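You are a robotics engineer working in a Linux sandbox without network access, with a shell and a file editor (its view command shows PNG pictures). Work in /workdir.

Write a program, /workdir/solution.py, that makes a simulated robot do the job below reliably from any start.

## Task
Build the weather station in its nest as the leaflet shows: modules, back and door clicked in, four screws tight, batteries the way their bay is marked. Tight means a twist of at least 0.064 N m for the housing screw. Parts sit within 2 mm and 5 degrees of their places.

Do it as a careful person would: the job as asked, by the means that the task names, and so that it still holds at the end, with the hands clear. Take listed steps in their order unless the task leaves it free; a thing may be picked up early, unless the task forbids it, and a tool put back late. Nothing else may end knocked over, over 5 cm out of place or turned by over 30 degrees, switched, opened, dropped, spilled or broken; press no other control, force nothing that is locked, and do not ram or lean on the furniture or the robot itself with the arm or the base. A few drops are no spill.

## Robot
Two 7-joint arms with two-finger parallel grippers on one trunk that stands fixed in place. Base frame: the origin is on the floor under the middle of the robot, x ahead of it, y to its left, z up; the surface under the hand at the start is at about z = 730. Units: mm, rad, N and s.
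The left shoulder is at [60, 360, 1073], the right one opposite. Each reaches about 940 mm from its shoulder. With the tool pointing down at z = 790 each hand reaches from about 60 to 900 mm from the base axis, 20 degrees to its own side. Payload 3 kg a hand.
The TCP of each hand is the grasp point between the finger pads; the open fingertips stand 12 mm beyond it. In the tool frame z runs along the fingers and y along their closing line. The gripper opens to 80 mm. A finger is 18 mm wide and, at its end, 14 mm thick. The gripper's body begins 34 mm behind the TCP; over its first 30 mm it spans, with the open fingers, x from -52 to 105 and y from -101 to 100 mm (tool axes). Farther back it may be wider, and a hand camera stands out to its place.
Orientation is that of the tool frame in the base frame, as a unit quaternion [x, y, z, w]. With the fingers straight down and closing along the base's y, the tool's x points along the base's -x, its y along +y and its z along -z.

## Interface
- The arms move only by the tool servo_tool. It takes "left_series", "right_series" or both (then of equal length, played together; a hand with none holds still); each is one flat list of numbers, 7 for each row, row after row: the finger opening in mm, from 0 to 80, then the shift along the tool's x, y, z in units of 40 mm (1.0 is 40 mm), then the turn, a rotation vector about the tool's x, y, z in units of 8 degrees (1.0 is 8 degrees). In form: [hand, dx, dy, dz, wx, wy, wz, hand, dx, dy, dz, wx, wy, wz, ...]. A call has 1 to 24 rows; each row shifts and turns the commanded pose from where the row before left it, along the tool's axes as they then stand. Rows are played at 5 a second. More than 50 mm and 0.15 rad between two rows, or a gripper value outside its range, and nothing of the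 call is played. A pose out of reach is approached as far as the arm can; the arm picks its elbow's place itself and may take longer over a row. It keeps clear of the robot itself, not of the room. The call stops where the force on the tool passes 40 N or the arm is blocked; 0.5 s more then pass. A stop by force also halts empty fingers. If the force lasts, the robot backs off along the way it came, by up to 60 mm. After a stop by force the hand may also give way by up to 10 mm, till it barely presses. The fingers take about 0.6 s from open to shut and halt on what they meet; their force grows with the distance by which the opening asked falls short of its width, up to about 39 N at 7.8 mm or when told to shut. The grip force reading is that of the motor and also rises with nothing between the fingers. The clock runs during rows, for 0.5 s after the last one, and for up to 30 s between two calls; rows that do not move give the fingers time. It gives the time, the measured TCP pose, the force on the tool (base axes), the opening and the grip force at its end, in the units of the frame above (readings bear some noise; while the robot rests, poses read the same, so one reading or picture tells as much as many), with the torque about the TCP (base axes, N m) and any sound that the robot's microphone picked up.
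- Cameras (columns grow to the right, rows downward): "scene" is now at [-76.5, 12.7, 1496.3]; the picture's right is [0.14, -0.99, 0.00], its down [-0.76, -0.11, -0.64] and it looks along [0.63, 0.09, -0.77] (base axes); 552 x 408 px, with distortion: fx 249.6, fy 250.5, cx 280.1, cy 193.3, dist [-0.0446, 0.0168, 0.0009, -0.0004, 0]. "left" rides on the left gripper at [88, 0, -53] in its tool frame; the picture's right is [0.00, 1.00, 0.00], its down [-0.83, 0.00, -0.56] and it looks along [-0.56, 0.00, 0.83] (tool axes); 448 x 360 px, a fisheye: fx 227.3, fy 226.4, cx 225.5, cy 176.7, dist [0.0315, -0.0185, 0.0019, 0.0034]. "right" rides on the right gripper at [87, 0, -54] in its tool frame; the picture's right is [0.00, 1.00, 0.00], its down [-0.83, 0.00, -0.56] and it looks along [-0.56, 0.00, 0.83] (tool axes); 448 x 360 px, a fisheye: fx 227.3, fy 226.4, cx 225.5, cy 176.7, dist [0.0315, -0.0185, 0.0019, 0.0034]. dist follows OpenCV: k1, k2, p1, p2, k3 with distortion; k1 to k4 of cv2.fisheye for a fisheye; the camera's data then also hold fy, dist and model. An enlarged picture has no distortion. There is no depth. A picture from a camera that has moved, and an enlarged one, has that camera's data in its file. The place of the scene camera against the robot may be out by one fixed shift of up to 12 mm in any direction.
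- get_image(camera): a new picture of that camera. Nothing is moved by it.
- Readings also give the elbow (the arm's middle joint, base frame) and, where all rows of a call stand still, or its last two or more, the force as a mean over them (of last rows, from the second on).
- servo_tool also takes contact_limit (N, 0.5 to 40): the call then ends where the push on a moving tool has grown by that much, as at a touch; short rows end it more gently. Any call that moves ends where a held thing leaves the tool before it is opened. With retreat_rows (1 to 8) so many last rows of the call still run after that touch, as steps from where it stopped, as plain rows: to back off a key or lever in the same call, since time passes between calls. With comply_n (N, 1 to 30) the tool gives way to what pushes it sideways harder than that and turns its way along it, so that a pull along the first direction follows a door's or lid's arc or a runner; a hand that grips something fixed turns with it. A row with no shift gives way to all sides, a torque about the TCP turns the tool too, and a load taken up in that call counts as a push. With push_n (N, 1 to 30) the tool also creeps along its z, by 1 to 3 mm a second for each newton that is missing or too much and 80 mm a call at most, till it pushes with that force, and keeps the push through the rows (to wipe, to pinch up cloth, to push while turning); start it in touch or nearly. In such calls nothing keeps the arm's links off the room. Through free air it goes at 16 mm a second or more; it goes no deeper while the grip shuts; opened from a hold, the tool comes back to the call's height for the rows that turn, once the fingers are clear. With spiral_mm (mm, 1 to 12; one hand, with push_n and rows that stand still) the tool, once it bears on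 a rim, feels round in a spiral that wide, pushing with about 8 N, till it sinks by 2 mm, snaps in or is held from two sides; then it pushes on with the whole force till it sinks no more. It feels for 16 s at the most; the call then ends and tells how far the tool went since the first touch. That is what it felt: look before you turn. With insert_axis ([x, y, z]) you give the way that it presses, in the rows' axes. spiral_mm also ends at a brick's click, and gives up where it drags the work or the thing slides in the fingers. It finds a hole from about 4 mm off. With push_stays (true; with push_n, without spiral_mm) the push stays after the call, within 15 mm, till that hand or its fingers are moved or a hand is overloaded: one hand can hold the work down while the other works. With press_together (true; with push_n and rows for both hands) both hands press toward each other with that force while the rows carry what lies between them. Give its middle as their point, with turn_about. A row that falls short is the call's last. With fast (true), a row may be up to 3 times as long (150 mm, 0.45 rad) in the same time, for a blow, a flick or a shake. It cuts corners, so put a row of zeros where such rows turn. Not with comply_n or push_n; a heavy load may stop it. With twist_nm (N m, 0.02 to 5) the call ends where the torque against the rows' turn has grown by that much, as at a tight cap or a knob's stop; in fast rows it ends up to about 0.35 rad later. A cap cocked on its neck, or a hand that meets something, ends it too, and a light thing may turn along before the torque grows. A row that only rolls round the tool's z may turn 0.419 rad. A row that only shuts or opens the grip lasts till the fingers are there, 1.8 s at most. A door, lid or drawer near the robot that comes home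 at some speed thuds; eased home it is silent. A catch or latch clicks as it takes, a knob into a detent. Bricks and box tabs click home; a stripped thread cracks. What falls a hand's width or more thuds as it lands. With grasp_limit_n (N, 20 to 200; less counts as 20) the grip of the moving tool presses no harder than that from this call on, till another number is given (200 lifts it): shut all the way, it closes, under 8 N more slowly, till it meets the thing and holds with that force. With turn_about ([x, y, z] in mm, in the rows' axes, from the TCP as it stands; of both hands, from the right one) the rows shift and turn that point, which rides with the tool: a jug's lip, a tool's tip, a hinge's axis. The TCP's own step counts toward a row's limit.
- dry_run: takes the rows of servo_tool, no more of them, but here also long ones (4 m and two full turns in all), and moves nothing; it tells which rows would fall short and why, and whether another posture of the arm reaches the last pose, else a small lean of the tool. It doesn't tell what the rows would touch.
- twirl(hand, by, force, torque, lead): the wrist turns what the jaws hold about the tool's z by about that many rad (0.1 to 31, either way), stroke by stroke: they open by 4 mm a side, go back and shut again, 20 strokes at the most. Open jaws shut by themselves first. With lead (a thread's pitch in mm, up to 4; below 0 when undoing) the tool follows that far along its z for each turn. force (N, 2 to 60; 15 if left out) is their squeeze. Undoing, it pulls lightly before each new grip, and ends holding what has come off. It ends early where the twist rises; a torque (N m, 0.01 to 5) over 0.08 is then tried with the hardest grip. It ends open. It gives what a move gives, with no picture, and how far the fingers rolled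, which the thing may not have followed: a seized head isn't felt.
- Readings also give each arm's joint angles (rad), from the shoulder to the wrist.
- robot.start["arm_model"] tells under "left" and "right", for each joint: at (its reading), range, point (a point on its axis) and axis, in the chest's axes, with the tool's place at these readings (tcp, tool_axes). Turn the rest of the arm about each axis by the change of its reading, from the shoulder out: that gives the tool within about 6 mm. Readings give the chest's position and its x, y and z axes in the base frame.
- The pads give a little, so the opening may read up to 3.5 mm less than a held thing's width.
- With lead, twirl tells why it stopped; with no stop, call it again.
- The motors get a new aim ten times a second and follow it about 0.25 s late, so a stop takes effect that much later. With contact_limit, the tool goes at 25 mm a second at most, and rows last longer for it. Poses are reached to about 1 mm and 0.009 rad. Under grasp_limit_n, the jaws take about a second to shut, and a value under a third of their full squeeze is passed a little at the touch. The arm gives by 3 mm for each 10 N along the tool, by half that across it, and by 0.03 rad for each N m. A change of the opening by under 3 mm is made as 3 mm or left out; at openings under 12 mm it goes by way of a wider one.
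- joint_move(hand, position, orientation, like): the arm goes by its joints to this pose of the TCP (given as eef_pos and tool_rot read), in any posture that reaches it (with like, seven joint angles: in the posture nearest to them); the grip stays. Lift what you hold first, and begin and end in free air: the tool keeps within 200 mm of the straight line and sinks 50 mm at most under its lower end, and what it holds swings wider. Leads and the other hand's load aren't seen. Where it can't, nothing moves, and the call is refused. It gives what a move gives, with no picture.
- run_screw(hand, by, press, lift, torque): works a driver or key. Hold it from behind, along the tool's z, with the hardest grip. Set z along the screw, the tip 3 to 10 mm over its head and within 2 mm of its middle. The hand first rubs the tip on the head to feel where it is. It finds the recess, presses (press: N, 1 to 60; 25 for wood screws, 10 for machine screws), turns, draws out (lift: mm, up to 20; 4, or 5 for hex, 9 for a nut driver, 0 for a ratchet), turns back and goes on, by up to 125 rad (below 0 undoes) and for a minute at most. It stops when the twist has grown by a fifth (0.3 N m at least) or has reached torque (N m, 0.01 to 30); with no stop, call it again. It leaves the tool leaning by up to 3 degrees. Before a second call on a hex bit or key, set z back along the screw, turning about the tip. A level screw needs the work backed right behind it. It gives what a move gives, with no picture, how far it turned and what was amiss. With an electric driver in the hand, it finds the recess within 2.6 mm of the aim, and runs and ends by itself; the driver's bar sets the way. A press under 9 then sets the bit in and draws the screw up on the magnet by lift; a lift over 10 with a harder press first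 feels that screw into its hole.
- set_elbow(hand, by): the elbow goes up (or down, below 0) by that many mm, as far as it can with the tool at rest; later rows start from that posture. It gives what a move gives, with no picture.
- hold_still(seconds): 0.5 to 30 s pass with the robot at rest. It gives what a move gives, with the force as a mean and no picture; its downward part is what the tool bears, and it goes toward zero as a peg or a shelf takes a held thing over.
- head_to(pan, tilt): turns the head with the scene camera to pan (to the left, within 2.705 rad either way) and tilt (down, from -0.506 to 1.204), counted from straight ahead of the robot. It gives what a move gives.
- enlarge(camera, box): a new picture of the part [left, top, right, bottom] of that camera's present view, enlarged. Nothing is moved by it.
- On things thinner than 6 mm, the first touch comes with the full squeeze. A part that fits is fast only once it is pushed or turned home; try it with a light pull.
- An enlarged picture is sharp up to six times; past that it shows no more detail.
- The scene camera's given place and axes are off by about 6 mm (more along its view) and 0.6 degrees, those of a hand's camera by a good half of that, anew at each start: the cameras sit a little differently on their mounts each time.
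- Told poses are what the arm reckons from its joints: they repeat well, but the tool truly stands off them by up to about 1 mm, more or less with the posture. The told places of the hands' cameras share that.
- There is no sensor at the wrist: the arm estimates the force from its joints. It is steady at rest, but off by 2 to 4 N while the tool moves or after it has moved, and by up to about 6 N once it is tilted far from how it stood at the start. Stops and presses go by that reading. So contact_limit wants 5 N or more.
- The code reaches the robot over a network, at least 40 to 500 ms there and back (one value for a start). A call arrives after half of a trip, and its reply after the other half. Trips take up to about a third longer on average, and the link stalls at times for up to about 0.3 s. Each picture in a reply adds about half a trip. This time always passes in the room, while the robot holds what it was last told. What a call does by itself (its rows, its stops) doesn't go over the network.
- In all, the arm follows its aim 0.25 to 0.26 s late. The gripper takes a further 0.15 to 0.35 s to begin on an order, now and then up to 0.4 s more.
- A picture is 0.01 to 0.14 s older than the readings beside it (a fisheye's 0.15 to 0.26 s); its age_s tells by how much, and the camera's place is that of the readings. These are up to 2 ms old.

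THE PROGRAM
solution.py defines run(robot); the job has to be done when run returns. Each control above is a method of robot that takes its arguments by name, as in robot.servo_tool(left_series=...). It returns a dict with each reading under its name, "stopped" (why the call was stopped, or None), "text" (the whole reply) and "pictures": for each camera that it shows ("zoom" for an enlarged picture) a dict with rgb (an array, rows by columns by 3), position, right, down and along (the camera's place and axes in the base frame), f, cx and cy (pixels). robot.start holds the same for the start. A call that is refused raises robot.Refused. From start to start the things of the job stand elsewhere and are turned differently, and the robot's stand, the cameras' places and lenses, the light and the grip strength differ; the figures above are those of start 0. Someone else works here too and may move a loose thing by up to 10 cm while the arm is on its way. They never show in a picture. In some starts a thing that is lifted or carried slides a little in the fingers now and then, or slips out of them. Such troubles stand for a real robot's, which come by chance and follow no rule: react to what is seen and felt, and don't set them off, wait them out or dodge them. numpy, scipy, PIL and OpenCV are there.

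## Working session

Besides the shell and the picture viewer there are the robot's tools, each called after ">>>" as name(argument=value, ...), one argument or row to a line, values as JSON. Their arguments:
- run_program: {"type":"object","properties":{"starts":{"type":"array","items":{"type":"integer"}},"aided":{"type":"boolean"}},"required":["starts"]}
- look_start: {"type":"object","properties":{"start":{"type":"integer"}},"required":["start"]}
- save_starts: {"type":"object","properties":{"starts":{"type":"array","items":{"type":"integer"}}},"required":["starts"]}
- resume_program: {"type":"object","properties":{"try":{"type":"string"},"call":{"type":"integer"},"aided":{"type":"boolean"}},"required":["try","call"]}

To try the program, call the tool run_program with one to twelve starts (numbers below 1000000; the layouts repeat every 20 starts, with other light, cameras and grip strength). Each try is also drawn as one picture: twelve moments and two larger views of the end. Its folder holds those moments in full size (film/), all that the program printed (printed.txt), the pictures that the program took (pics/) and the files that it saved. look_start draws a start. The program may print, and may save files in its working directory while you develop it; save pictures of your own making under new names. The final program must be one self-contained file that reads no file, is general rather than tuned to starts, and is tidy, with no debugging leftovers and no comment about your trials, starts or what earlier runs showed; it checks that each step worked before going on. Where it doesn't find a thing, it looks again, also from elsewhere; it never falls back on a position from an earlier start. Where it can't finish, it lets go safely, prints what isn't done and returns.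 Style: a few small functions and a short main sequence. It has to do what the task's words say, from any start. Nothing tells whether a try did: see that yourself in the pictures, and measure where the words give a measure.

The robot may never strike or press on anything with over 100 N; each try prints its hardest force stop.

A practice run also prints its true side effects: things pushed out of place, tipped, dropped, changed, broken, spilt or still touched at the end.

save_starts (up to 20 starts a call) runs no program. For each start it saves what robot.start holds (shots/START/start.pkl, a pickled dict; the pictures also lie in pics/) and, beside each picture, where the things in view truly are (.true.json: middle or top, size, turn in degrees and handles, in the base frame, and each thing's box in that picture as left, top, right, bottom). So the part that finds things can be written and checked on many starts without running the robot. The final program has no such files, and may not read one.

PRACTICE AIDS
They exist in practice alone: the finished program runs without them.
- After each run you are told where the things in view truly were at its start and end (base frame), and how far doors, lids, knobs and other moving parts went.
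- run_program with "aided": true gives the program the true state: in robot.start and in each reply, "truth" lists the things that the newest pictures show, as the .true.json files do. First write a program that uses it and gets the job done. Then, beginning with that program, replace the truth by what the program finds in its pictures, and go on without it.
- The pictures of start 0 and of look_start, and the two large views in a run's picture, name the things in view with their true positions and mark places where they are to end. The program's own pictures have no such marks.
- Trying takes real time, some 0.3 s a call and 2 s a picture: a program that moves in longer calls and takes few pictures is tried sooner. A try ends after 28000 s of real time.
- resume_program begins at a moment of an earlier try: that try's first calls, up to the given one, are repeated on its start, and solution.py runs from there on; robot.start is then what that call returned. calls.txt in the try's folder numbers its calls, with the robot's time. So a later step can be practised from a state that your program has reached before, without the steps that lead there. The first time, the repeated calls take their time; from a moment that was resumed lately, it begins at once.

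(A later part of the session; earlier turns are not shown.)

View /workdir/dev/m.png

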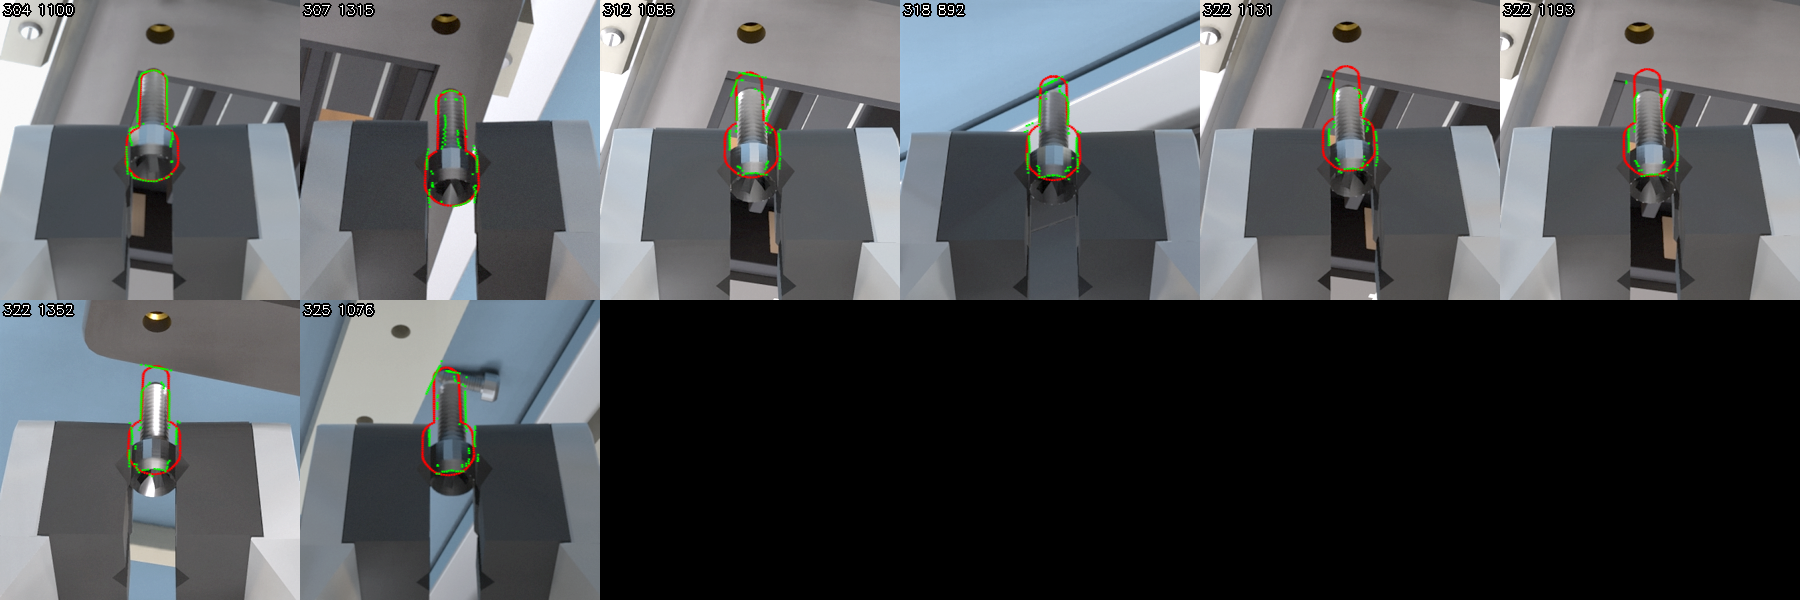

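```bash
cd /workdir && wc -l src/*.py && ls && cat build.py
```

```text
   73 src/a_poses.py
   99 src/b_shapes.py
  285 src/c_vision.py
  107 src/d_parts.py
  297 src/e_robot.py
  197 src/f_find.py
  286 src/g_handle.py
  151 src/h_job.py
 1495 total
build.py
dev
pics
runs
shots
solution.py
src
src_bak1
src_bak2
src_bak3
start0
truth.txt
"""build.py [dev [key=value ...]]"""
import glob, sys
text = "\n\n".join(open(f).read().rstrip("\n") + "\n" for f in sorted(glob.glob("/workdir/src/*.py")))
if len(sys.argv) > 1:
    o = dict(SKIP=0, STOP=99, KEEP=0, CAP=3600, STATE=None, FROM=None, EXTRA=None)
    o.update(a.split("=", 1) for a in sys.argv[2:])
    if o["FROM"]:
        line = [l for l in open(f"/workdir/runs/{o['FROM']}/log.txt") if f" MOUNT {o['SKIP']} " in l][0]
        o["STATE"] = line.split(" state ")[1].strip(); print("resume at call", line.split()[0])
    text += "\n" + "".join(f"{k} = {o[k]}\n" for k in ("SKIP", "STOP", "KEEP", "STATE", "CAP")) + open("/workdir/dev/shim.py").read()
    if o["EXTRA"]: text += open(o["EXTRA"]).read()
open("/workdir/solution.py", "w").write(text)
compile(text, "solution.py", "exec"); print(len(text.splitlines()), "lines")
```

```bash
cd /workdir && cat src/a_*.py src/b_*.py src/c_*.py
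```

```text
import contextlib
import copy
import itertools
from dataclasses import dataclass

import cv2
import numpy as np
from scipy.ndimage import gaussian_filter1d
from scipy.spatial.transform import Rotation

inv, norm = np.linalg.inv, np.linalg.norm


class Trouble(Exception):
    """A step did not work out, and may be tried again."""


class Lost(Exception):
    """The job can't go on."""


# ------------------------------------------------- poses: 4x4, in mm and degrees

def at(x=0.0, y=0.0, z=0.0):
    T = np.eye(4)
    T[:3, 3] = x, y, z
    return T


def turn(x=0.0, y=0.0, z=0.0):
    """A rotation, given by its rotation vector."""
    T = np.eye(4)
    T[:3, :3] = Rotation.from_rotvec([x, y, z], degrees=True).as_matrix()
    return T


def nudge(six):
    return at(*six[:3]) @ turn(*six[3:])


def rotvec(T):
    return Rotation.from_matrix(T[:3, :3]).as_rotvec(degrees=True)


def apply(T, points):
    return np.asarray(points, float) @ T[:3, :3].T + T[:3, 3]


def wrap(angle, middle=0.0):
    return (angle - middle + 180) % 360 - 180 + middle


def lean_and_yaw(T):
    """Splits a rotation into a yaw and a following lean about a level axis."""
    axis = np.cross([0, 0, 1], T[:3, 2])
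    lean = axis / (norm(axis) + 1e-9) * np.degrees(np.arctan2(norm(axis), T[2, 2]))
    rest = turn(*-lean) @ T
    return lean, np.degrees(np.arctan2(rest[1, 0], rest[0, 0]))


def yaw_of(tool):
    return lean_and_yaw(tool @ DOWN)[1]


def hand_at(point, yaw):
    """The tool pointing down; at yaw 0 it closes along y, its camera toward the robot."""
    return at(*point) @ turn(z=yaw) @ DOWN


DOWN = turn(y=180)
UP = np.array([0.0, 0.0, 1.0])


# ------------------------------------------------- what things look like
# A shape is a list of convex solids of one colour each. Its frame is the station's (y along
# it toward the battery bay, z up), with the origin in the middle of its underside.

COLOURS = dict(black=(44, 44, 46), grey=(90, 88, 89), white=(213, 215, 216), steel=(144, 146, 147),
               brass=(172, 170, 149), copper=(184, 134, 85), orange=(137, 79, 46), red=(166, 80, 79),
               pink=(230, 173, 189), yellow=(230, 186, 92), green=(48, 100, 63), blue=(54, 77, 144),
               zinc=(112, 118, 130), nickel=(125, 123, 120), cream=(216, 212, 200), mat=(125, 162, 195),
               wood=(218, 190, 152), mirror=(np.nan,) * 3)
SPREADS = dict(black=(0.3, 0.25), white=(0.2, 0.08), nickel=(0.22, 0.1), cream=(0.16, 0.08), mat=(0.4, 0.065),
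               wood=(0.4, 0.065))
BENCH = "mat", "wood", "cream"


@dataclass
class Solid:
    colour: str
    corners: np.ndarray


def prism(colour, outline, *levels):
    return Solid(colour, np.array([(x, y, z) for z in levels for x, y in outline], float))


def lathe(colour, *rings, squareness=2.0):
    """A round solid, or a squarish one, through rings of (radius, z)."""
    section = np.array(disc(1)) / norm(disc(1), squareness, axis=1, keepdims=True)
    return Solid(colour, np.array([(x, y, z) for radius, z in rings for x, y in radius * section]))


def tin(outline, bottom, top):
    """A metal body: its sides mirror what is near, so only its top has a known look."""
    return [prism("mirror", outline, bottom, top), prism("steel", outline, top)]


def rect(width, length, x=0.0, y=0.0):
    return [(x + i * width / 2, y + j * length / 2) for i in (-1, 1) for j in (-1, 1)]


def disc(radius, x=0.0, y=0.0):
    return [(x + radius * np.cos(a), y + radius * np.sin(a)) for a in np.arange(24) * np.pi / 12]


def mirrored(half):
    return [(side * x, y) for x, y in half for side in (-1, 1)]


def socket(colour, width, length, y):
    """The four walls on the board round a module of this size."""
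    walls = [rect(width + 4, 1.5, 0, y + side * (length / 2 + 1.25)) for side in (-1, 1)]
    walls += [rect(1.5, length + 4, side * (width / 2 + 1.25), y) for side in (-1, 1)]
    return [prism(colour, wall, 1.6, 5.3) for wall in walls]


def corners_of(shape):
    return np.vstack([solid.corners for solid in shape])


HOLES = [(-28, -96), (28, -96), (-18, 106), (18, 106)]
CASE = mirrored([(6, -117.4), (17, -116.1), (29, -113.4), (40.5, -109.3), (42.3, -106.3), (29.3, 112.2),
                 (28.2, 116.2), (23, 117.5)])
PANEL = mirrored([(24.9, -76.8), (17.4, 76.8)])

FRONT = ([prism("grey", CASE, 3, 13.7)] + [prism("grey", disc(3.8, *hole), 14, 31.9) for hole in HOLES]
         + [prism("yellow", disc(2.85, *hole), 31.9) for hole in HOLES])
NEST = [prism("white", rect(111, 259), -2.6, 0)] + FRONT
FLOOR = [prism("black", rect(130, 1600, -273), -15)]
GLASS = [prism("mirror", PANEL, 0, 3), prism("black", PANEL, 3), prism("pink", rect(42.2, 5.2, 0, -71.6), 3),
         prism("white", rect(14.1, 30.1, 0, -35), 3)]
BACKLIGHT = [prism("white", PANEL, 0, 3), prism("yellow", rect(43.8, 6.1, 0, -74.2), 3)]
SPEAKER = [prism("brass", disc(13), 0, 2.8), *tin(disc(7.4), 2.8, 13), prism("black", disc(4.9), 13)]
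BOARD = [prism("green", rect(55, 146), 0, 1.6), prism("black", rect(12, 12, 0, 55), 1.6, 2.4),
         *socket("white", 14, 14, -56), *socket("white", 30, 18, -28.1), *socket("black", 40, 12, 1),
         *tin(rect(18, 18, 0, 26), 1.6, 11.5)]
PRESSURE = [prism("black", rect(13.8, 13.8), 0, 7.8), prism("red", rect(13.8, 13.8), 7.8, 9.3),
            *tin(disc(3), 9.3, 11.5)]
RADIO = [prism("black", rect(29.8, 17.8), 0, 6.2), prism("blue", rect(29.8, 17.8), 6.2, 7.7),
         *tin(rect(11, 10, -6.5), 7.7, 10.8), prism("mirror", rect(6, 17, 9), 7.7, 14)]
KEYS = [prism("orange", rect(39.4, 11.8), 0, 12.6)] + [prism("orange", rect(6, 6, 9.75 * k - 14.6), 12.6, 20.5)
                                                       for k in range(4)]
BACK = [prism("grey", CASE, 0, 22.2), prism("white", rect(34.1, 50.2, 0, -51.9), 24),
        prism("black", rect(39, 59.8, 0, 67), 24)] + [prism("black", disc(2.3, *hole), 24) for hole in HOLES]
SCREW = [lathe("zinc", (1.15, 0), (1.9, 0.9), (1.9, 11.8)), lathe("zinc", (3.5, 11.8), (3.5, 15), (2.8, 16))]
RACKED = [prism("nickel", disc(1.9), 7, 11.8), Solid("nickel", SCREW[1].corners)]
BATTERY = [prism("black", disc(7.1), -24.6, 7.7), prism("copper", disc(7.1), 7.7, 23.1),
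           prism("mirror", disc(2.7), 23.1, 25.3)]
DOOR = [prism("grey", rect(37.8, 58.9), 0, 2), prism("grey", rect(2.5, 24), 2, 6)]
DRIVER = [lathe("black", (0.6, 0), (2.6, 4), (2.6, 14)), prism("steel", disc(2.75), 14, 103),
          lathe("yellow", (11, 103), (12.4, 106), (12.6, 112), (12.3, 126), squareness=2.6),
          lathe("grey", (12.3, 126), (15.5, 145), (15.9, 155), (15.9, 187), squareness=2.6),
          lathe("yellow", (15.9, 187), (15.7, 196), (12.2, 201), (7, 203), squareness=2.6)]


def fingers(opening):
    """What the hand itself hides from its camera, in the tool frame."""
    pads = [rect(19, 16, 0, side * (opening / 2 + 7.5)) for side in (-1, 1)]
    arms = [rect(24, 36, 0, side * (opening / 2 + 23)) for side in (-1, 1)]
    return ([prism("black", pad, -8, 12.5) for pad in pads] + [prism("steel", arm, -34, -6) for arm in arms]
            + [prism("steel", rect(40, 200), -40, -33)])
# ------------------------------------------------- seeing

def tones(rgb):
    """Log brightness and two colour contrasts, which a change of light alters little."""
    r, g, b = np.moveaxis(np.log(np.asarray(rgb, np.float32) / 255 + 0.1), -1, 0)
    return np.stack([(r + g + b) / 3, r - g, (r + g) / 2 - b], -1)


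def likeness(image, colour):
    """From 0 to 1. A colour spreads in brightness and in tint; nothing is darker than black or brighter than white."""
    tone = tones(COLOURS[colour])
    light, tint = SPREADS.get(colour, (0.35, 0.08 + 0.2 * norm(tone[1:])))
    off = (np.clip(image, np.float32([-1.3, -9, -9]), np.float32([-0.06, 9, 9])) - tone) / np.float32([light, tint, tint])
    return np.exp(-0.5 * (off ** 2).sum(-1))


def bareness(image, *colours):
    return np.max([likeness(image, colour) for colour in colours], axis=0)


def balance(rgb):
    """The gains that make the mat, the bluest large thing in a picture, look as it should."""
    mat = rgb[tones(rgb)[..., 2] <= np.percentile(tones(rgb)[..., 2], 3)]
    for _ in range(2):
        mat = rgb[likeness(tones(rgb * (COLOURS["mat"] / np.median(mat, axis=0))), "mat") > 0.5]
    return COLOURS["mat"] / np.median(mat, axis=0)


def balanced(rgb, gain):
    """A colour channel that was driven to its limit is taken to be as bright as any."""
    return np.where(rgb > 245, (rgb * gain).max(-1, keepdims=True), rgb * gain)


def patch(middle, half, grain):
    """A level, square grid of points."""
    offsets = np.arange(-int(half / grain), int(half / grain) + 1) * grain
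    return np.dstack(np.broadcast_arrays(offsets, -offsets[:, None], 0)) + middle


class View:
    """A pinhole picture with the pose of its camera; what can't be seen in it is NaN."""

    def __init__(self, image, camera, f, centre):
        self.image, self.camera, self.f, self.centre = image, camera, f, np.array(centre)

    def project(self, points, camera=None):
        seen = apply(inv(self.camera if camera is None else camera), points)
        return seen[..., :2] / np.maximum(seen[..., 2:], 5) * self.f + self.centre

    def grain_at(self, points):
        """Millimetres a pixel at that one of the points which is most in view."""
        middlemost = norm(self.project(points) - np.array(self.image.shape[1::-1]) / 2, axis=1).argmin()
        return max(apply(inv(self.camera), points[middlemost])[2], 50) / self.f

    def sample(self, pixels):
        return cv2.remap(self.image, pixels.astype(np.float32), None, cv2.INTER_LINEAR, borderValue=(np.nan,) * 3)

    def draw(self, shape, pose):
        """Gives for each pixel the index of the solid in it (or -1), and the solids' outlines from far to near."""
        level = apply(inv(pose), self.camera[:3, 3])[2]
        away = [max(solid.corners[:, 2].min() - level, level - solid.corners[:, 2].max()) for solid in shape]
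        index, outlines = np.full(self.image.shape[:2], -1, np.int16), {}
        for k in np.argsort(np.negative(away), kind="stable"):
            pixels = self.project(apply(pose, shape[k].corners)).astype(np.float32)
            hull = cv2.convexHull(pixels, returnPoints=False)[:, 0]
            cv2.fillConvexPoly(index, np.rint(pixels[hull] * 16).astype(np.int32), int(k), shift=4)
            outlines[k] = shape[k].corners[hull]
        return index, outlines

    def hide(self, shape, pose):
        hidden = (self.draw(shape, pose)[0] >= 0).astype(np.uint8)
        self.image[cv2.dilate(hidden, np.ones((5, 5))) > 0] = np.nan

    def from_above(self, middle, half, grain):
        """The view redrawn true to scale (grain in mm a pixel) for the level square round middle."""
        grid, n = patch(middle, half, grain), int(half / grain)
        dx, dy, height = self.camera[:3, 3] - middle
        camera = at(*self.camera[:3, 3]) @ turn(x=180)
        return View(self.sample(self.project(grid)), camera, height / grain, (n + dx / grain, n - dy / grain))


def extent(shape):
    """The middle of a shape and its radius about it."""
    corners = corners_of(shape)
    middle = (corners.min(0) + corners.max(0)) / 2
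    return middle, norm(corners - middle, axis=1).max()


def is_long(shape):
    return extent(shape)[1] > 45


def is_tiny(shape):
    return extent(shape)[1] < 10


def resemblance(like, index, shape):
    """For each place in the likeness maps: how well all colours of the drawn shape stand out there, and
    its silhouette from the bare bench."""
    around = cv2.dilate((index >= 0).astype(np.uint8), np.ones((7, 7))) > 0

    def contrast(image, mask):
        stencil = mask / mask.sum() - (around & ~mask) / (around & ~mask).sum()
        return np.maximum(cv2.matchTemplate(image, np.float32(stencil), cv2.TM_CCORR), 0)

    colours = np.array([solid.colour for solid in shape] + [""])[index]
    masks = {colour: colours == colour for colour in set(like) - {"mirror"} if (colours == colour).sum() > 24}
    weights = {colour: mask.sum() ** 0.3 for colour, mask in masks.items()}
    mean = sum(weights[c] * np.log(contrast(like[c], masks[c]) + 0.04) for c in masks) / sum(weights.values())
    return np.cbrt(np.exp(2 * mean) * (contrast(like["thing"], index >= 0) + 0.15))


def search(view, shape, poses, reach):
    """Slides the shape level by up to reach from each of the poses; gives (score, pose) of the best places."""
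    middle, radius = extent(shape)
    spot, grain = apply(poses[0], middle), max(radius / 22, 0.55)
    small, large = view.from_above(spot, 26 * grain, grain), view.from_above(spot, reach + 26 * grain, grain)
    like = {solid.colour: np.nan_to_num(likeness(large.image, solid.colour)) for solid in shape}
    like["thing"] = np.nan_to_num(1 - bareness(large.image, *BENCH[:2 if "white" in like else 3]))
    scores = np.array([resemblance(like, small.draw(shape, pose)[0], shape) for pose in poses])
    best, half = scores.max(0), len(scores[0]) // 2
    rows, columns = np.nonzero((best == cv2.dilate(best, np.ones((31, 31)))) & (best > 0.17))
    return [(best[r, c], at((c - half) * grain, (half - r) * grain) @ poses[scores[:, r, c].argmax()])
            for r, c in zip(rows, columns)]


def aloneness(view, shape, pose):
    """From 0 to 1: how bare the bench is in a band just outside the shape.

    A tiny one must instead stand out from a band that is even, whatever it lies on, and not be white print."""
    outside = view.draw(shape, pose)[0] < 0
    gap = cv2.distanceTransform(np.uint8(outside), cv2.DIST_L2, 3) * view.grain_at(apply(pose, corners_of(shape)))
    band = view.image[(abs(gap - 2.5) < 1) & np.isfinite(view.image[..., 0])]
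    if not len(band) or outside.all():
        return 0.0
    if not is_tiny(shape):
        return np.sqrt(np.mean(bareness(band, *BENCH) > 0.3))
    ground, inside = np.median(band, axis=0), view.image[~outside]
    even = np.mean(norm((band - ground) / (0.25, 0.06, 0.06), axis=1) < 1)
    distinct = np.mean(norm((inside - ground) / (0.15, 0.06, 0.06), axis=1) > 1)
    return even * min(distinct, 2 * np.mean(bareness(inside, "white", "cream") < 0.3) - 0.4)


def outline_points(view, shape, pose, spacing):
    """Points on the visible outlines, with their outward normals and the tones expected on either side."""
    index, outlines = view.draw(shape, pose)
    points, tangents, owners = [], [], []
    for k, corners in outlines.items():
        if shape[k].colour != "mirror":
            loop = np.vstack([corners, corners[:1]])
            steps = np.diff(loop, axis=0)
            way = np.r_[0, np.cumsum(norm(steps, axis=1))]
            marks = np.arange(spacing / 2, way[-1], spacing)
            points.append(np.stack([np.interp(marks, way, axis) for axis in loop.T], 1))
            tangents.append(steps[np.searchsorted(way, marks) - 1])
            owners += [k] * len(marks)
    points, owners = np.vstack(points), np.array(owners, int)
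    pixels = view.project(apply(pose, points))
    along = view.project(apply(pose, points + np.vstack(tangents) / 1000)) - pixels
    normals = along[:, ::-1] * [1, -1] / (norm(along, axis=1, keepdims=True) + 1e-9)
    inside, outside = (index[tuple(np.clip(np.rint(pixels + s * normals), 0, np.array(index.shape[::-1]) - 1)
                                   .astype(int).T[::-1])] for s in (-1.5, 2))
    order = np.r_[np.argsort(list(outlines)), -1]
    tone = np.vstack([tones([COLOURS[solid.colour] for solid in shape]), [np.nan] * 3])
    keep = (inside == owners) & (order[outside] < order[owners]) & (tone[outside] != tone[owners]).any(1)
    return points[keep], normals[keep], tone[owners][keep], tone[outside][keep]


@dataclass
class Edges:
    """Points of a shape, and the lines in a picture on which they were found."""
    view: View
    points: np.ndarray
    normals: np.ndarray
    found: np.ndarray
    grain: float
    sought: int

    def misfit(self, pose, camera=None):
        return ((self.view.project(apply(pose, self.points), camera) - self.found) * self.normals).sum(1) * self.grain


def find_edges(view, shape, pose, reach):
    """Looks up to reach mm to either side of the shape's outlines for the step in tone that belongs there."""
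    grain = view.grain_at(apply(pose, corners_of(shape)))
    points, normals, inside, outside = outline_points(view, shape, pose, 4 * grain)
    if not len(points):
        return Edges(view, points, normals, normals, grain, 0)
    span = int(reach / grain) + 4
    across, pixels = np.arange(-span, span + 1), view.project(apply(pose, points))
    lines = pixels[:, None] + across[:, None] * normals[:, None]
    profiles = sum(view.sample(lines + s * normals[:, None, ::-1] * [1, -1]) for s in (-1.3, 0, 1.3)) / 3
    seen = np.isfinite(profiles[:, span - 3:span + 4]).all((1, 2))
    contrast = np.where(np.isnan(outside), profiles[:, -3:].mean(1), outside) - inside
    contrast /= norm(contrast, axis=1, keepdims=True) + 1e-6
    slope = np.nan_to_num((gaussian_filter1d(profiles, 1, axis=1, order=1, truncate=2.5) * contrast[:, None]).sum(2))
    left, mid, right = slope[:, :-2], slope[:, 1:-1], slope[:, 2:]
    foreign = np.nan_to_num(norm(np.roll(profiles, 3, axis=1) - inside[:, None], axis=2), nan=1)
    trust = np.exp(-(across / span) ** 2) / (1 + (2 * foreign) ** 2)
    merit = (mid > left) * (mid >= right) * (mid > 0.02) * np.sqrt(abs(mid)) * trust[:, 1:-1]
    rows = np.nonzero(seen & (merit.max(1) > 0))[0]
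    peak = rows, merit[rows].argmax(1)
    offset = across[1:-1][peak[1]] + (right - left)[peak] / (4 * mid - 2 * left - 2 * right)[peak]
    return Edges(view, points[rows], normals[rows], pixels[rows] + offset[:, None] * normals[rows], grain, seen.sum())


def solve(misfits, start, freedom, reach):
    """Least squares in which stray misfits count little, and each picture as much as twelve good to 0.15 mm."""
    for _ in range(4):
        now = misfits(start)
        weights = np.hstack([np.sqrt(12 / max(len(m), 50) / (1 + (4 * m / reach) ** 2)) / 0.15 for m in now])
        slopes = [(np.hstack(misfits(start + step)) - np.hstack(now)) / 0.001 for step in np.eye(len(start)) * 0.001]
        start = start - np.linalg.lstsq(np.vstack([(slopes * weights).T, np.diag(1 / freedom)]),
                                        np.r_[np.hstack(now) * weights, start / freedom], rcond=None)[0]
    return start


def fit(views, shape, guess, freedom, reaches=(4, 3, 2, 1.2, 0.8, 0.8)):
    """The pose whose outlines suit the views best, and the share of them that is really seen there.

    freedom tells how far the guess may be out in base x, y, z and about them."""
    pivot = at(*apply(guess, extent(shape)[0]))
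    six = np.zeros(6)

    def posed(six):
        return pivot @ nudge(six) @ inv(pivot) @ guess

    for reach in reaches:
        edges = [find_edges(view, shape, posed(six), reach) for view in views]
        six = solve(lambda six: [e.misfit(posed(six)) for e in edges], six, freedom, reach)
    hits = sum((abs(e.misfit(posed(six))) < 0.25 + e.grain / 2).sum() for e in edges)
    return posed(six), hits / max(sum(e.sought for e in edges), 20)


def best_fit(views, shape, guesses, freedom):
    """The fit from the first guess that turns out well; a later one must be clearly better to count."""
    best = guesses[0], 0.0
    for guess in guesses:
        if best[1] < 0.65 and (new := fit(views, shape, guess, freedom))[1] > best[1] + 0.08:
            best = new
    return best


def best_match(view, shape, poses, reach):
    if not (matches := search(view, shape, poses, reach)):
        raise Trouble("it is not to be seen")
    return max(matches, key=lambda match: match[0])[1]


def share_of(views, points, *colours):
    """The share of these points that some view shows in one of the colours, or that none shows at all."""
    shown = np.vstack([view.sample(view.project(points)[None]) for view in views])
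    return 1 - np.mean(np.fmax.reduce(bareness(shown, *colours)) < 0.3)


def find_inserts(view, station):
    """The station's brass inserts, each taken to be the middle of the yellow within 17 mm of where it should be."""
    points, found = [], []
    for hole in HOLES:
        pixels = view.project(apply(station, patch((*hole, 32), 17, 0.5)))
        yellow = view.sample(pixels)[..., 2] > 0.4
        if yellow.sum() > 15:
            points += [(*hole, 32)] * 2
            found += [np.median(pixels[yellow], axis=0)] * 2
    normals = np.tile(np.eye(2), (len(points) // 2, 1))
    return Edges(view, np.reshape(points, (-1, 3)), normals, np.reshape(found, (-1, 2)), 150 / view.f, 0)


def calibrate(views, station):
    """The correction to a hand camera's told pose, and the station's pose, from views all round the station."""
    told = [view.camera for view in views]
    freedom = np.array([5, 5, 5, 0.4, 0.4, 0.4, 20, 20, 0.01, 0.1, 0.1, 5])
    twelve = np.zeros(12)

    def misfits(twelve):
        return [e.misfit(station @ nudge(twelve[6:]), camera @ nudge(twelve[:6])) for e, camera in zip(edges, told)]

    for count, reach in [(4, 40), (8, 20), (12, 10), (12, 5), (12, 1.5), (12, 1.2), (12, 0.8)]:
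        pose = station @ nudge(twelve[6:])
        for view, camera in zip(views, told):
            view.camera = camera @ nudge(twelve[:6])
        edges = [find_inserts(view, pose) if reach > 2 else find_edges(view, FRONT, pose, reach)
                 for view in views[:count]]
        twelve = solve(misfits, twelve, freedom, reach)
    return nudge(twelve[:6]), station @ nudge(twelve[6:])
```

```bash
cd /workdir && cat src/d_*.py src/e_*.py
```

```text
# ------------------------------------------------- how each part is handled

@dataclass
class Grip:
    """Where the fingertips go on a part, to "fit" it, to "pass" it to the other hand, or only to "shift" it.

    width is the opening that is read in the hold; slack, how much higher the fingers may be held up."""
    role: str
    tips: np.ndarray
    width: float
    opening: float
    slack: float = 2.0


def fitting(point, yaw, width, frame=np.eye(4)):
    """A grip from above, with the hand either way round."""
    return [Grip("fit", frame @ hand_at(point, yaw + flip), width, min(width + 11, 80)) for flip in (0, 180)]


def tipped(along, tilt):
    """The level frame at this point of the z axis of a part that lies tipped about its x."""
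    return at(z=along) @ turn(x=-tilt)


def passing(tilt, along, depth, width, yaws=(-90,)):
    """A grip from above on a tipped part, which leaves room for the grip that fits it."""
    return [Grip("pass", tipped(along, tilt) @ hand_at((0, 0, -depth), yaw), width, width + 11, 1.5) for yaw in yaws]


def resting(shape, *tilts):
    """The shape's poses over the origin of a level top, tipped about its x by these angles."""
    outlines = [apply(turn(x=tilt), corners_of(shape))[:, 1:] for tilt in tilts]
    return [(shape, at(0, -(yz.min(0) + yz.max(0))[0] / 2, -yz[:, 1].min()) @ turn(x=tilt))
            for yz, tilt in zip(outlines, tilts)]


@dataclass
class Part:
    """stop: how far over its seat the part is let go; slack: how much higher it may be held up and yet be in.

    spin: the smallest turn about its z that leaves it the same.
    rests: the ways it may be laid out, each with what is then seen; tumbles: further ways after a fall."""
    name: str
    shape: list
    grips: list
    stop: float
    slack: float
    spin: int = 360
    rests: list = None
    tumbles: tuple = ()


glass = Part("display glass", GLASS, fitting((0, -4.7, 0.5), 90, 42.2), 10, 1.7)
backlight = Part("backlight", BACKLIGHT, fitting((0, -4.7, 0.5), 90, 42.2), 7, 1.7)
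speaker = Part("speaker", SPEAKER,
               fitting((0, 0, 9.2), 0, 13) + passing(119, -5, 7, 25) + passing(180, 4, 0, 25),
               0, 2.1, spin=30, tumbles=(119, 180))
board = Part("main board", BOARD, fitting((0, 26, 3), 90, 17.2), 0, 2)
keys = Part("key block", KEYS,
            fitting((0, 0, 6), 90, 38.7) + passing(90, -5, 4, 38.7) + passing(180, 8, 0, 11, (0,)),
            0, 1.7, spin=180, tumbles=(90, 180))
radio = Part("radio module", RADIO,
             fitting((0, 0, 5), 90, 29) + passing(90, -5.8, 6, 29) + passing(-90, -5.8, 6, 29, (90,))
             + passing(180, 6, 0, 17, (0, 180)),
             1, 1.4, tumbles=(90, -90, 180))
pressure = Part("pressure module", PRESSURE,
                fitting((0, 0, 5.4), 90, 13.2) + passing(90, -5.5, 5, 13.2) + passing(180, 3, 0, 13.2, (0,)),
                1, 1.4, spin=90, rests=resting(PRESSURE, 0, 90), tumbles=(180,))
back = Part("back", BACK, fitting((0, 10, 10), 90, 71), 1.5, 0.9)
screw = Part("screw", SCREW,
             fitting((0, 0, 11.8), 90, 6) + passing(80, -2, 1.2, 2) + passing(180, 7, 0, 2, (0,)),
             4, 3.5, spin=30, rests=[(RACKED, at(z=4))] + resting(SCREW, 80), tumbles=(0, 180))
battery = Part("battery", BATTERY, fitting((0, 0, -1.8), 90, 12.8, tipped(0, 90)), 15.3, 1.5, rests=resting(BATTERY, 90))
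door = Part("battery door", DOOR, fitting((0, 0, 2.6), 90, 2), 1.3, 1.5, spin=180)
driver = Part("screwdriver", DRIVER, fitting((0, 0, 162.5), 90, 33.2) + passing(86.5, 126, 12, 28),
              0, 0, spin=90, rests=resting(DRIVER, 86.5))


@dataclass
class Base:
    """What a part is fitted to, and its pose in the station."""
    shape: list
    pose: np.ndarray


@dataclass
class Seat:
    """A part's pose on its base, and where the fingertips are when they have clicked it home."""
    part: Part
    base: Base
    pose: np.ndarray
    press: np.ndarray = None


IN_FRONT, ON_BOARD, IN_BACK = Base(FRONT, at()), Base(BOARD, at(0, -3.15, 12.2)), Base(BACK, at(z=11))
HOUSING_SEATS = [
    Seat(glass, IN_FRONT, at(0, 15, 3.5)),
    Seat(backlight, IN_FRONT, at(0, 15, 6.5)),
    Seat(speaker, IN_FRONT, at(0, -96, 4)),
    Seat(board, IN_FRONT, ON_BOARD.pose),
    Seat(keys, ON_BOARD, at(0, 1, 1.6)),
    Seat(radio, ON_BOARD, at(0, -28, 1.6), hand_at((0, -28, 13.6), 90)),
    Seat(pressure, ON_BOARD, at(0, -55.9, 1.6), hand_at((0, -55.9, 13.6), 90)),
    Seat(back, IN_FRONT, IN_BACK.pose, hand_at((0, 20, 35), 90))]
SCREW_SEATS = [Seat(screw, IN_BACK, at(*hole, 12)) for hole in HOLES]
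DOOR_SEAT = Seat(door, IN_BACK, at(0, 66.6, 21.7), hand_at((0, 66.6, 27.7), 0))
BAY_X, BAY_Y = (-9.1, 9.1), 66.5
# ------------------------------------------------- the robot

TIP = 12.0
TABLE = 730.0
MAT = TABLE + 8
CLEAR = TABLE + 63


def camera_of(picture):
    camera = at(*picture["position"])
    camera[:3, :3] = Rotation.from_matrix(np.c_[picture["right"], picture["down"], picture["along"]]).as_matrix()
    return camera


class Camera:
    """carrier gives the told pose of what the camera rides on.

    Told poses are put right by a correction in the camera's frame, and a shift that the carrier shares."""

    def __init__(self, robot, name, carrier):
        self.robot, self.name, self.carrier = robot, name, carrier
        self.lens = robot.get_image(camera=name)["pictures"][name]
        self.mount = inv(carrier()) @ camera_of(self.lens)
        self.shift, self.correction = np.eye(4), np.eye(4)
        self.gain = balance(self.lens["rgb"])

    def look(self, points, margin):
        """An enlarged view of these points, and of margin mm round them."""
        seen = apply(inv(self.shift @ self.carrier() @ self.mount @ self.correction), np.atleast_2d(points))
        distance = norm(seen, axis=1, keepdims=True)
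        if self.lens.get("model") == "fisheye":
            rays = seen[:, :2] / norm(seen[:, :2], axis=1, keepdims=True) * np.arccos(seen[:, 2:] / distance)
        else:
            rays = seen[:, :2] / seen[:, 2:]
        centre, size = np.array([self.lens["cx"], self.lens["cy"]]), np.array(self.lens["rgb"].shape[1::-1])
        low = np.clip(centre + self.lens["f"] * (rays - margin / distance).min(0), 0, size - 40)
        high = np.clip(centre + self.lens["f"] * (rays + margin / distance).max(0), low + 40, size)
        picture = self.robot.enlarge(camera=self.name, box=[int(v) for v in (*low, *high)])["pictures"]["zoom"]
        return View(tones(balanced(picture["rgb"], self.gain)), self.shift @ camera_of(picture) @ self.correction,
                    picture["f"], (picture["cx"], picture["cy"]))


@dataclass
class Load:
    """A held part, and its pose in the tool frame: now, and as it was gripped."""
    part: Part
    grip: Grip
    pose: np.ndarray
    gripped: np.ndarray = None

    @property
    def slip(self):
        """Where the fingertips ought to be on the part, seen from where they are."""
        return at(z=-TIP) @ self.pose @ self.grip.tips

    def corners(self):
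        return apply(self.pose, corners_of(self.part.shape))


class Arm:
    def __init__(self, cell, name, side):
        self.cell, self.name, self.side = cell, name, side
        self.shoulder = np.array([60, 360 * side, 1073])
        self.camera = Camera(cell.robot, name, self.told_pose)
        self.jaws, self.load, self.posture = min(self.width, 80), None, None

    def reading(self, name):
        return self.cell.reply[f"{self.name}_{name}"]

    def told_pose(self):
        pose = at(*self.reading("eef_pos"))
        pose[:3, :3] = Rotation.from_quat(self.reading("tool_rot")).as_matrix()
        return pose

    @property
    def pose(self):
        return self.camera.shift @ self.told_pose()

    @property
    def width(self):
        return self.reading("opening")

    @property
    def other(self):
        return self.cell.arms[self.side > 0]

    @property
    def wound_up(self):
        """Whether the shoulder's joints have drifted far from the posture that they first had at home."""
        return abs(self.reading("joint angles")[2] - self.posture[2]) > 0.6

    def bearing(self, tool):
        dx, dy, _ = tool[:3, 3] - self.shoulder
        return np.degrees(np.arctan2(dy, dx))

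    def easy_yaw(self, tool):
        """The yaw in the middle of the wrist's range, with the tool at this place."""
        return self.bearing(tool) - 45 * self.side

    def twist(self, tool):
        return abs(wrap(yaw_of(tool) - self.easy_yaw(tool)))

    def stretch(self, tool):
        """How far the arm's wrist is from its shoulder."""
        wrist = apply(tool, [0, 0, -207]) - self.shoulder
        along = wrist @ tool[:3, 2]
        return np.hypot(along, norm(wrist - along * tool[:3, 2]) - 88)

    def outline(self):
        """Corners of the fingertips, then points round the gripper's body."""
        body = rect(104, 202) + rect(104, 70) + rect(50, 60, 80)
        return np.vstack([prism("", rect(18, self.jaws + 28), TIP).corners, prism("", body, -34).corners])

    def reaches(self, tool):
        """Whether the tool gets there, clear of the mat, the walls, and the leaflet and tall boxes behind the mat."""
        x, y, z = (apply(tool, self.outline()) - (*self.cell.station[:2, 3], TABLE)).T
        room = np.minimum(195 + 0.78 * z, 212 + np.maximum(y + 405, 0))
        return self.stretch(tool) < 712 and (x < room).all() and abs(y + 40).max() < 650 and z[4:].min() > 16

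    def within_reach(self, tool):
        inward = (self.shoulder - tool[:3, 3]) * [1, 1, 0]
        return next(near for near in (at(*inward * share) @ tool for share in np.arange(0, 1, 0.01))
                    if self.reaches(near))

    def overhang(self, tool):
        """How far the hand, turned like this, and its load hang below the TCP."""
        corners = np.vstack([self.outline(), self.load.corners()]) if self.load else self.outline()
        return -(corners @ tool[2, :3]).min()

    def clear_height(self, tool):
        return CLEAR + self.overhang(tool)

    def over(self, tool):
        """That pose, raised to the height at which hand and load clear the work."""
        return at(z=self.clear_height(tool) - tool[2, 3]) @ tool

    def play(self, rows, **options):
        series = [float(value) for row in rows for value in (self.jaws, *row)]
        return self.cell.call("servo_tool", **{self.name + "_series": series}, **options)

    def move(self, *goals, unwind=False):
        """Goes through these poses in straight lines; with unwind, to the last one the wrist's easy way round."""
        def station(pose, yaw_near):
            lean, yaw = lean_and_yaw(pose @ DOWN)
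            return np.r_[pose[:3, 3], lean[:2], wrap(yaw, yaw_near)]

        roll = np.degrees(self.reading("joint angles")[6])
        path = [station(self.pose, self.bearing(self.pose) + self.side * roll)]
        for goal in goals:
            end = station(goal, path[-1][5])
            if unwind and abs(end[5] - self.easy_yaw(goal)) > 186:
                end = station(goal, self.easy_yaw(goal))
            way = end - path[-1]
            rows = int(max(norm(way[:3]) / 45, (norm(way[3:5]) + abs(way[5])) / 8.3)) + 1
            path += list(np.linspace(path[-1], end, rows + 1)[1:])
        poses = [at(*p[:3]) @ turn(*p[3:5]) @ turn(z=p[5]) @ DOWN for p in path]
        steps = [inv(a) @ b for a, b in zip(poses, poses[1:])]
        rows = [np.r_[step[:3, 3] / 40, rotvec(step) / 8] for step in steps] + [np.zeros(6)] * min(len(steps), 3)
        options = dict(contact_limit=30) if self.cell.wary else {}
        for k in range(0, len(rows), 24):
            if stopped := self.play(rows[k:k + 24], **options)["stopped"]:
                self.cell.wary |= "force" in stopped
                raise Trouble(f"the {self.name} hand was stopped: {stopped}")

    def is_at(self, goal):
        error = inv(goal) @ self.pose
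        return norm(error[:3, 3]) < 4 and norm(rotvec(error)) < 2

    def go(self, *goals, unwind=False):
        """Moves, and makes sure that the hand arrives."""
        self.move(*goals, unwind=unwind)
        for _ in range(4):
            if not self.is_at(goals[-1]):
                self.move(goals[-1])
        if not self.is_at(goals[-1]):
            raise Trouble(f"the {self.name} hand fell short of its aim")

    def rise(self):
        if (missing := self.clear_height(self.pose) - self.pose[2, 3]) > 5:
            self.go(at(z=missing) @ self.pose)

    def in_the_open(self, tool):
        """That pose, moved away from what stands behind the work, and with a load also from the bench's edge."""
        x = tool[0, 3] - self.cell.station[0, 3]
        return at(x=np.clip(x, -100 if self.load else None, 95) - x) @ tool

    def fly(self, goal):
        """Goes to a pose over the top of the work; far moves and turns are made in the open."""
        self.rise()
        start, level = self.pose, max(self.clear_height(self.pose), self.clear_height(goal), goal[2, 3])
        path = [at(z=max(level - start[2, 3], 0)) @ start, at(z=level - goal[2, 3]) @ goal, goal]
        if norm(rotvec(inv(start) @ goal)) > 10 or norm((goal - start)[:2, 3]) > 80 or self.twist(goal) > 150:
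            path[1:2] = map(self.in_the_open, path)
        self.go(*[b for a, b in zip([start] + path, path) if not np.allclose(a, b)] or [goal], unwind=True)

    def travel(self, goal):
        if not self.other.load:
            self.other.park()
        self.fly(goal)

    def park(self):
        """Takes the hand out of the way, and unwinds the shoulder there."""
        home = self.in_the_open(hand_at((380, 520 * self.side, 950), -30 * self.side))
        if not self.is_at(home):
            self.fly(home)
        self.posture = self.posture or list(self.reading("joint angles"))
        if self.wound_up:
            with contextlib.suppress(self.cell.robot.Refused):
                self.cell.call("joint_move", hand=self.name, position=self.reading("eef_pos"),
                               orientation=self.reading("tool_rot"), like=self.posture)

    def lower(self, goal, start, up=UP):
        """Goes in short steps from start mm before the goal to it; gives how far before it the hand was held up."""
        self.go(at(*up * start) @ goal)
        for height in np.linspace(start, 0, int(start / 3.5) + 2)[1:]:
            self.move(at(*up * height) @ goal)
            left = (self.pose - goal)[:3, 3] @ up
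            if left > height + 2:
                break
        if left > height + 1:
            self.move(at(*up * (left - height)) @ self.pose)
        return left

    def press(self):
        """Pushes harder by steps till a catch clicks, easing off whatever would drag the work sideways."""
        start = self.pose
        for options in [dict(push_n=force) for force in (8, 14, 20, 25, 30, 30)] + [{}, {}]:
            if not self.cell.clicked:
                force = np.array(self.reading("contact_force"))
                dx, dy, _ = ((start - self.pose)[:3, 3] + 0.15 * force) @ start[:3, :3]
                self.play([np.array([dx, dy, 0 if options else 1.2, 0, 0, 0]) / 40] + [np.zeros(6)] * 5, **options)

    def roll(self, angle, step):
        rows = int(abs(angle) / step) + 1
        self.play([np.array([0, 0, 0, 0, 0, angle / rows / 8])] * rows)

    def grip(self, jaws):
        self.jaws = jaws
        self.play([np.zeros(6)])

    def holds(self):
        return bool(self.load) and self.width > max(self.load.grip.width - 4, 0.6)

    def close_on(self, part, grip, pose):
        """Shuts the fingers, which centre the part and square it up, and notes how it then lies in them."""
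        self.grip(0)
        slip = Load(part, grip, inv(self.pose) @ pose).slip
        held = at(slip[0, 3], 0, slip[2, 3] + TIP) @ turn(y=rotvec(slip)[1]) @ inv(grip.tips)
        self.load = Load(part, grip, held, held)
        if not self.holds() or self.width > grip.opening - 6:
            self.release()
            raise Trouble(f"the {part.name} was not gripped")

    def release(self):
        self.load = None
        self.grip(min(self.width + 10, 80))

    def look(self, points, margin):
        view = self.camera.look(points, margin)
        view.hide(fingers(self.width), self.pose)
        return view

    def check_load(self, *details):
        """Looks at how the part really lies in the fingers, and closely at these points of it; tells if that is clear."""
        load = self.load
        if not self.holds():
            raise Trouble(f"the {load.part.name} has slipped out")
        views = [self.look(apply(self.pose @ load.pose, points), 12) for points in (corners_of(load.part.shape), *details)]
        for view in views:
            view.camera = self.camera.mount @ self.camera.correction
        slides = [at(), at(z=5), at(z=10), turn(x=2), turn(x=-2), turn(y=4), turn(y=-4), turn(y=12), turn(y=-12)]
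        guesses = [load.gripped] + [slide @ load.pose for slide in slides if not is_tiny(load.part.shape)]
        pose, quality = best_fit(views, load.part.shape, guesses, np.array([0.4, 0.2, 1.2, 0.4, 2, 0.6]))
        if quality > 0.35:
            load.pose = pose
        return quality > 0.35 or is_tiny(load.part.shape)


class Cell:
    """The robot, and what it knows of the workplace."""

    def __init__(self, robot):
        self.robot, self.clicked, self.wary = robot, False, False
        self.station = at(570, 0, TABLE + 15)
        self.seated, self.blocked, self.last_seen, self.first_taken = [], [], {}, {}
        self.call("head_to", pan=0, tilt=0.8)
        self.head = Camera(robot, "scene", at)
        self.arms = [Arm(self, "left", 1), Arm(self, "right", -1)]

    def call(self, tool, **arguments):
        self.reply = getattr(self.robot, tool)(**arguments)
        self.clicked |= "snap" in self.reply["text"]
        return self.reply

    def park(self):
        for arm in sorted(self.arms, key=lambda arm: -arm.pose[2, 3]):
            arm.park()
```

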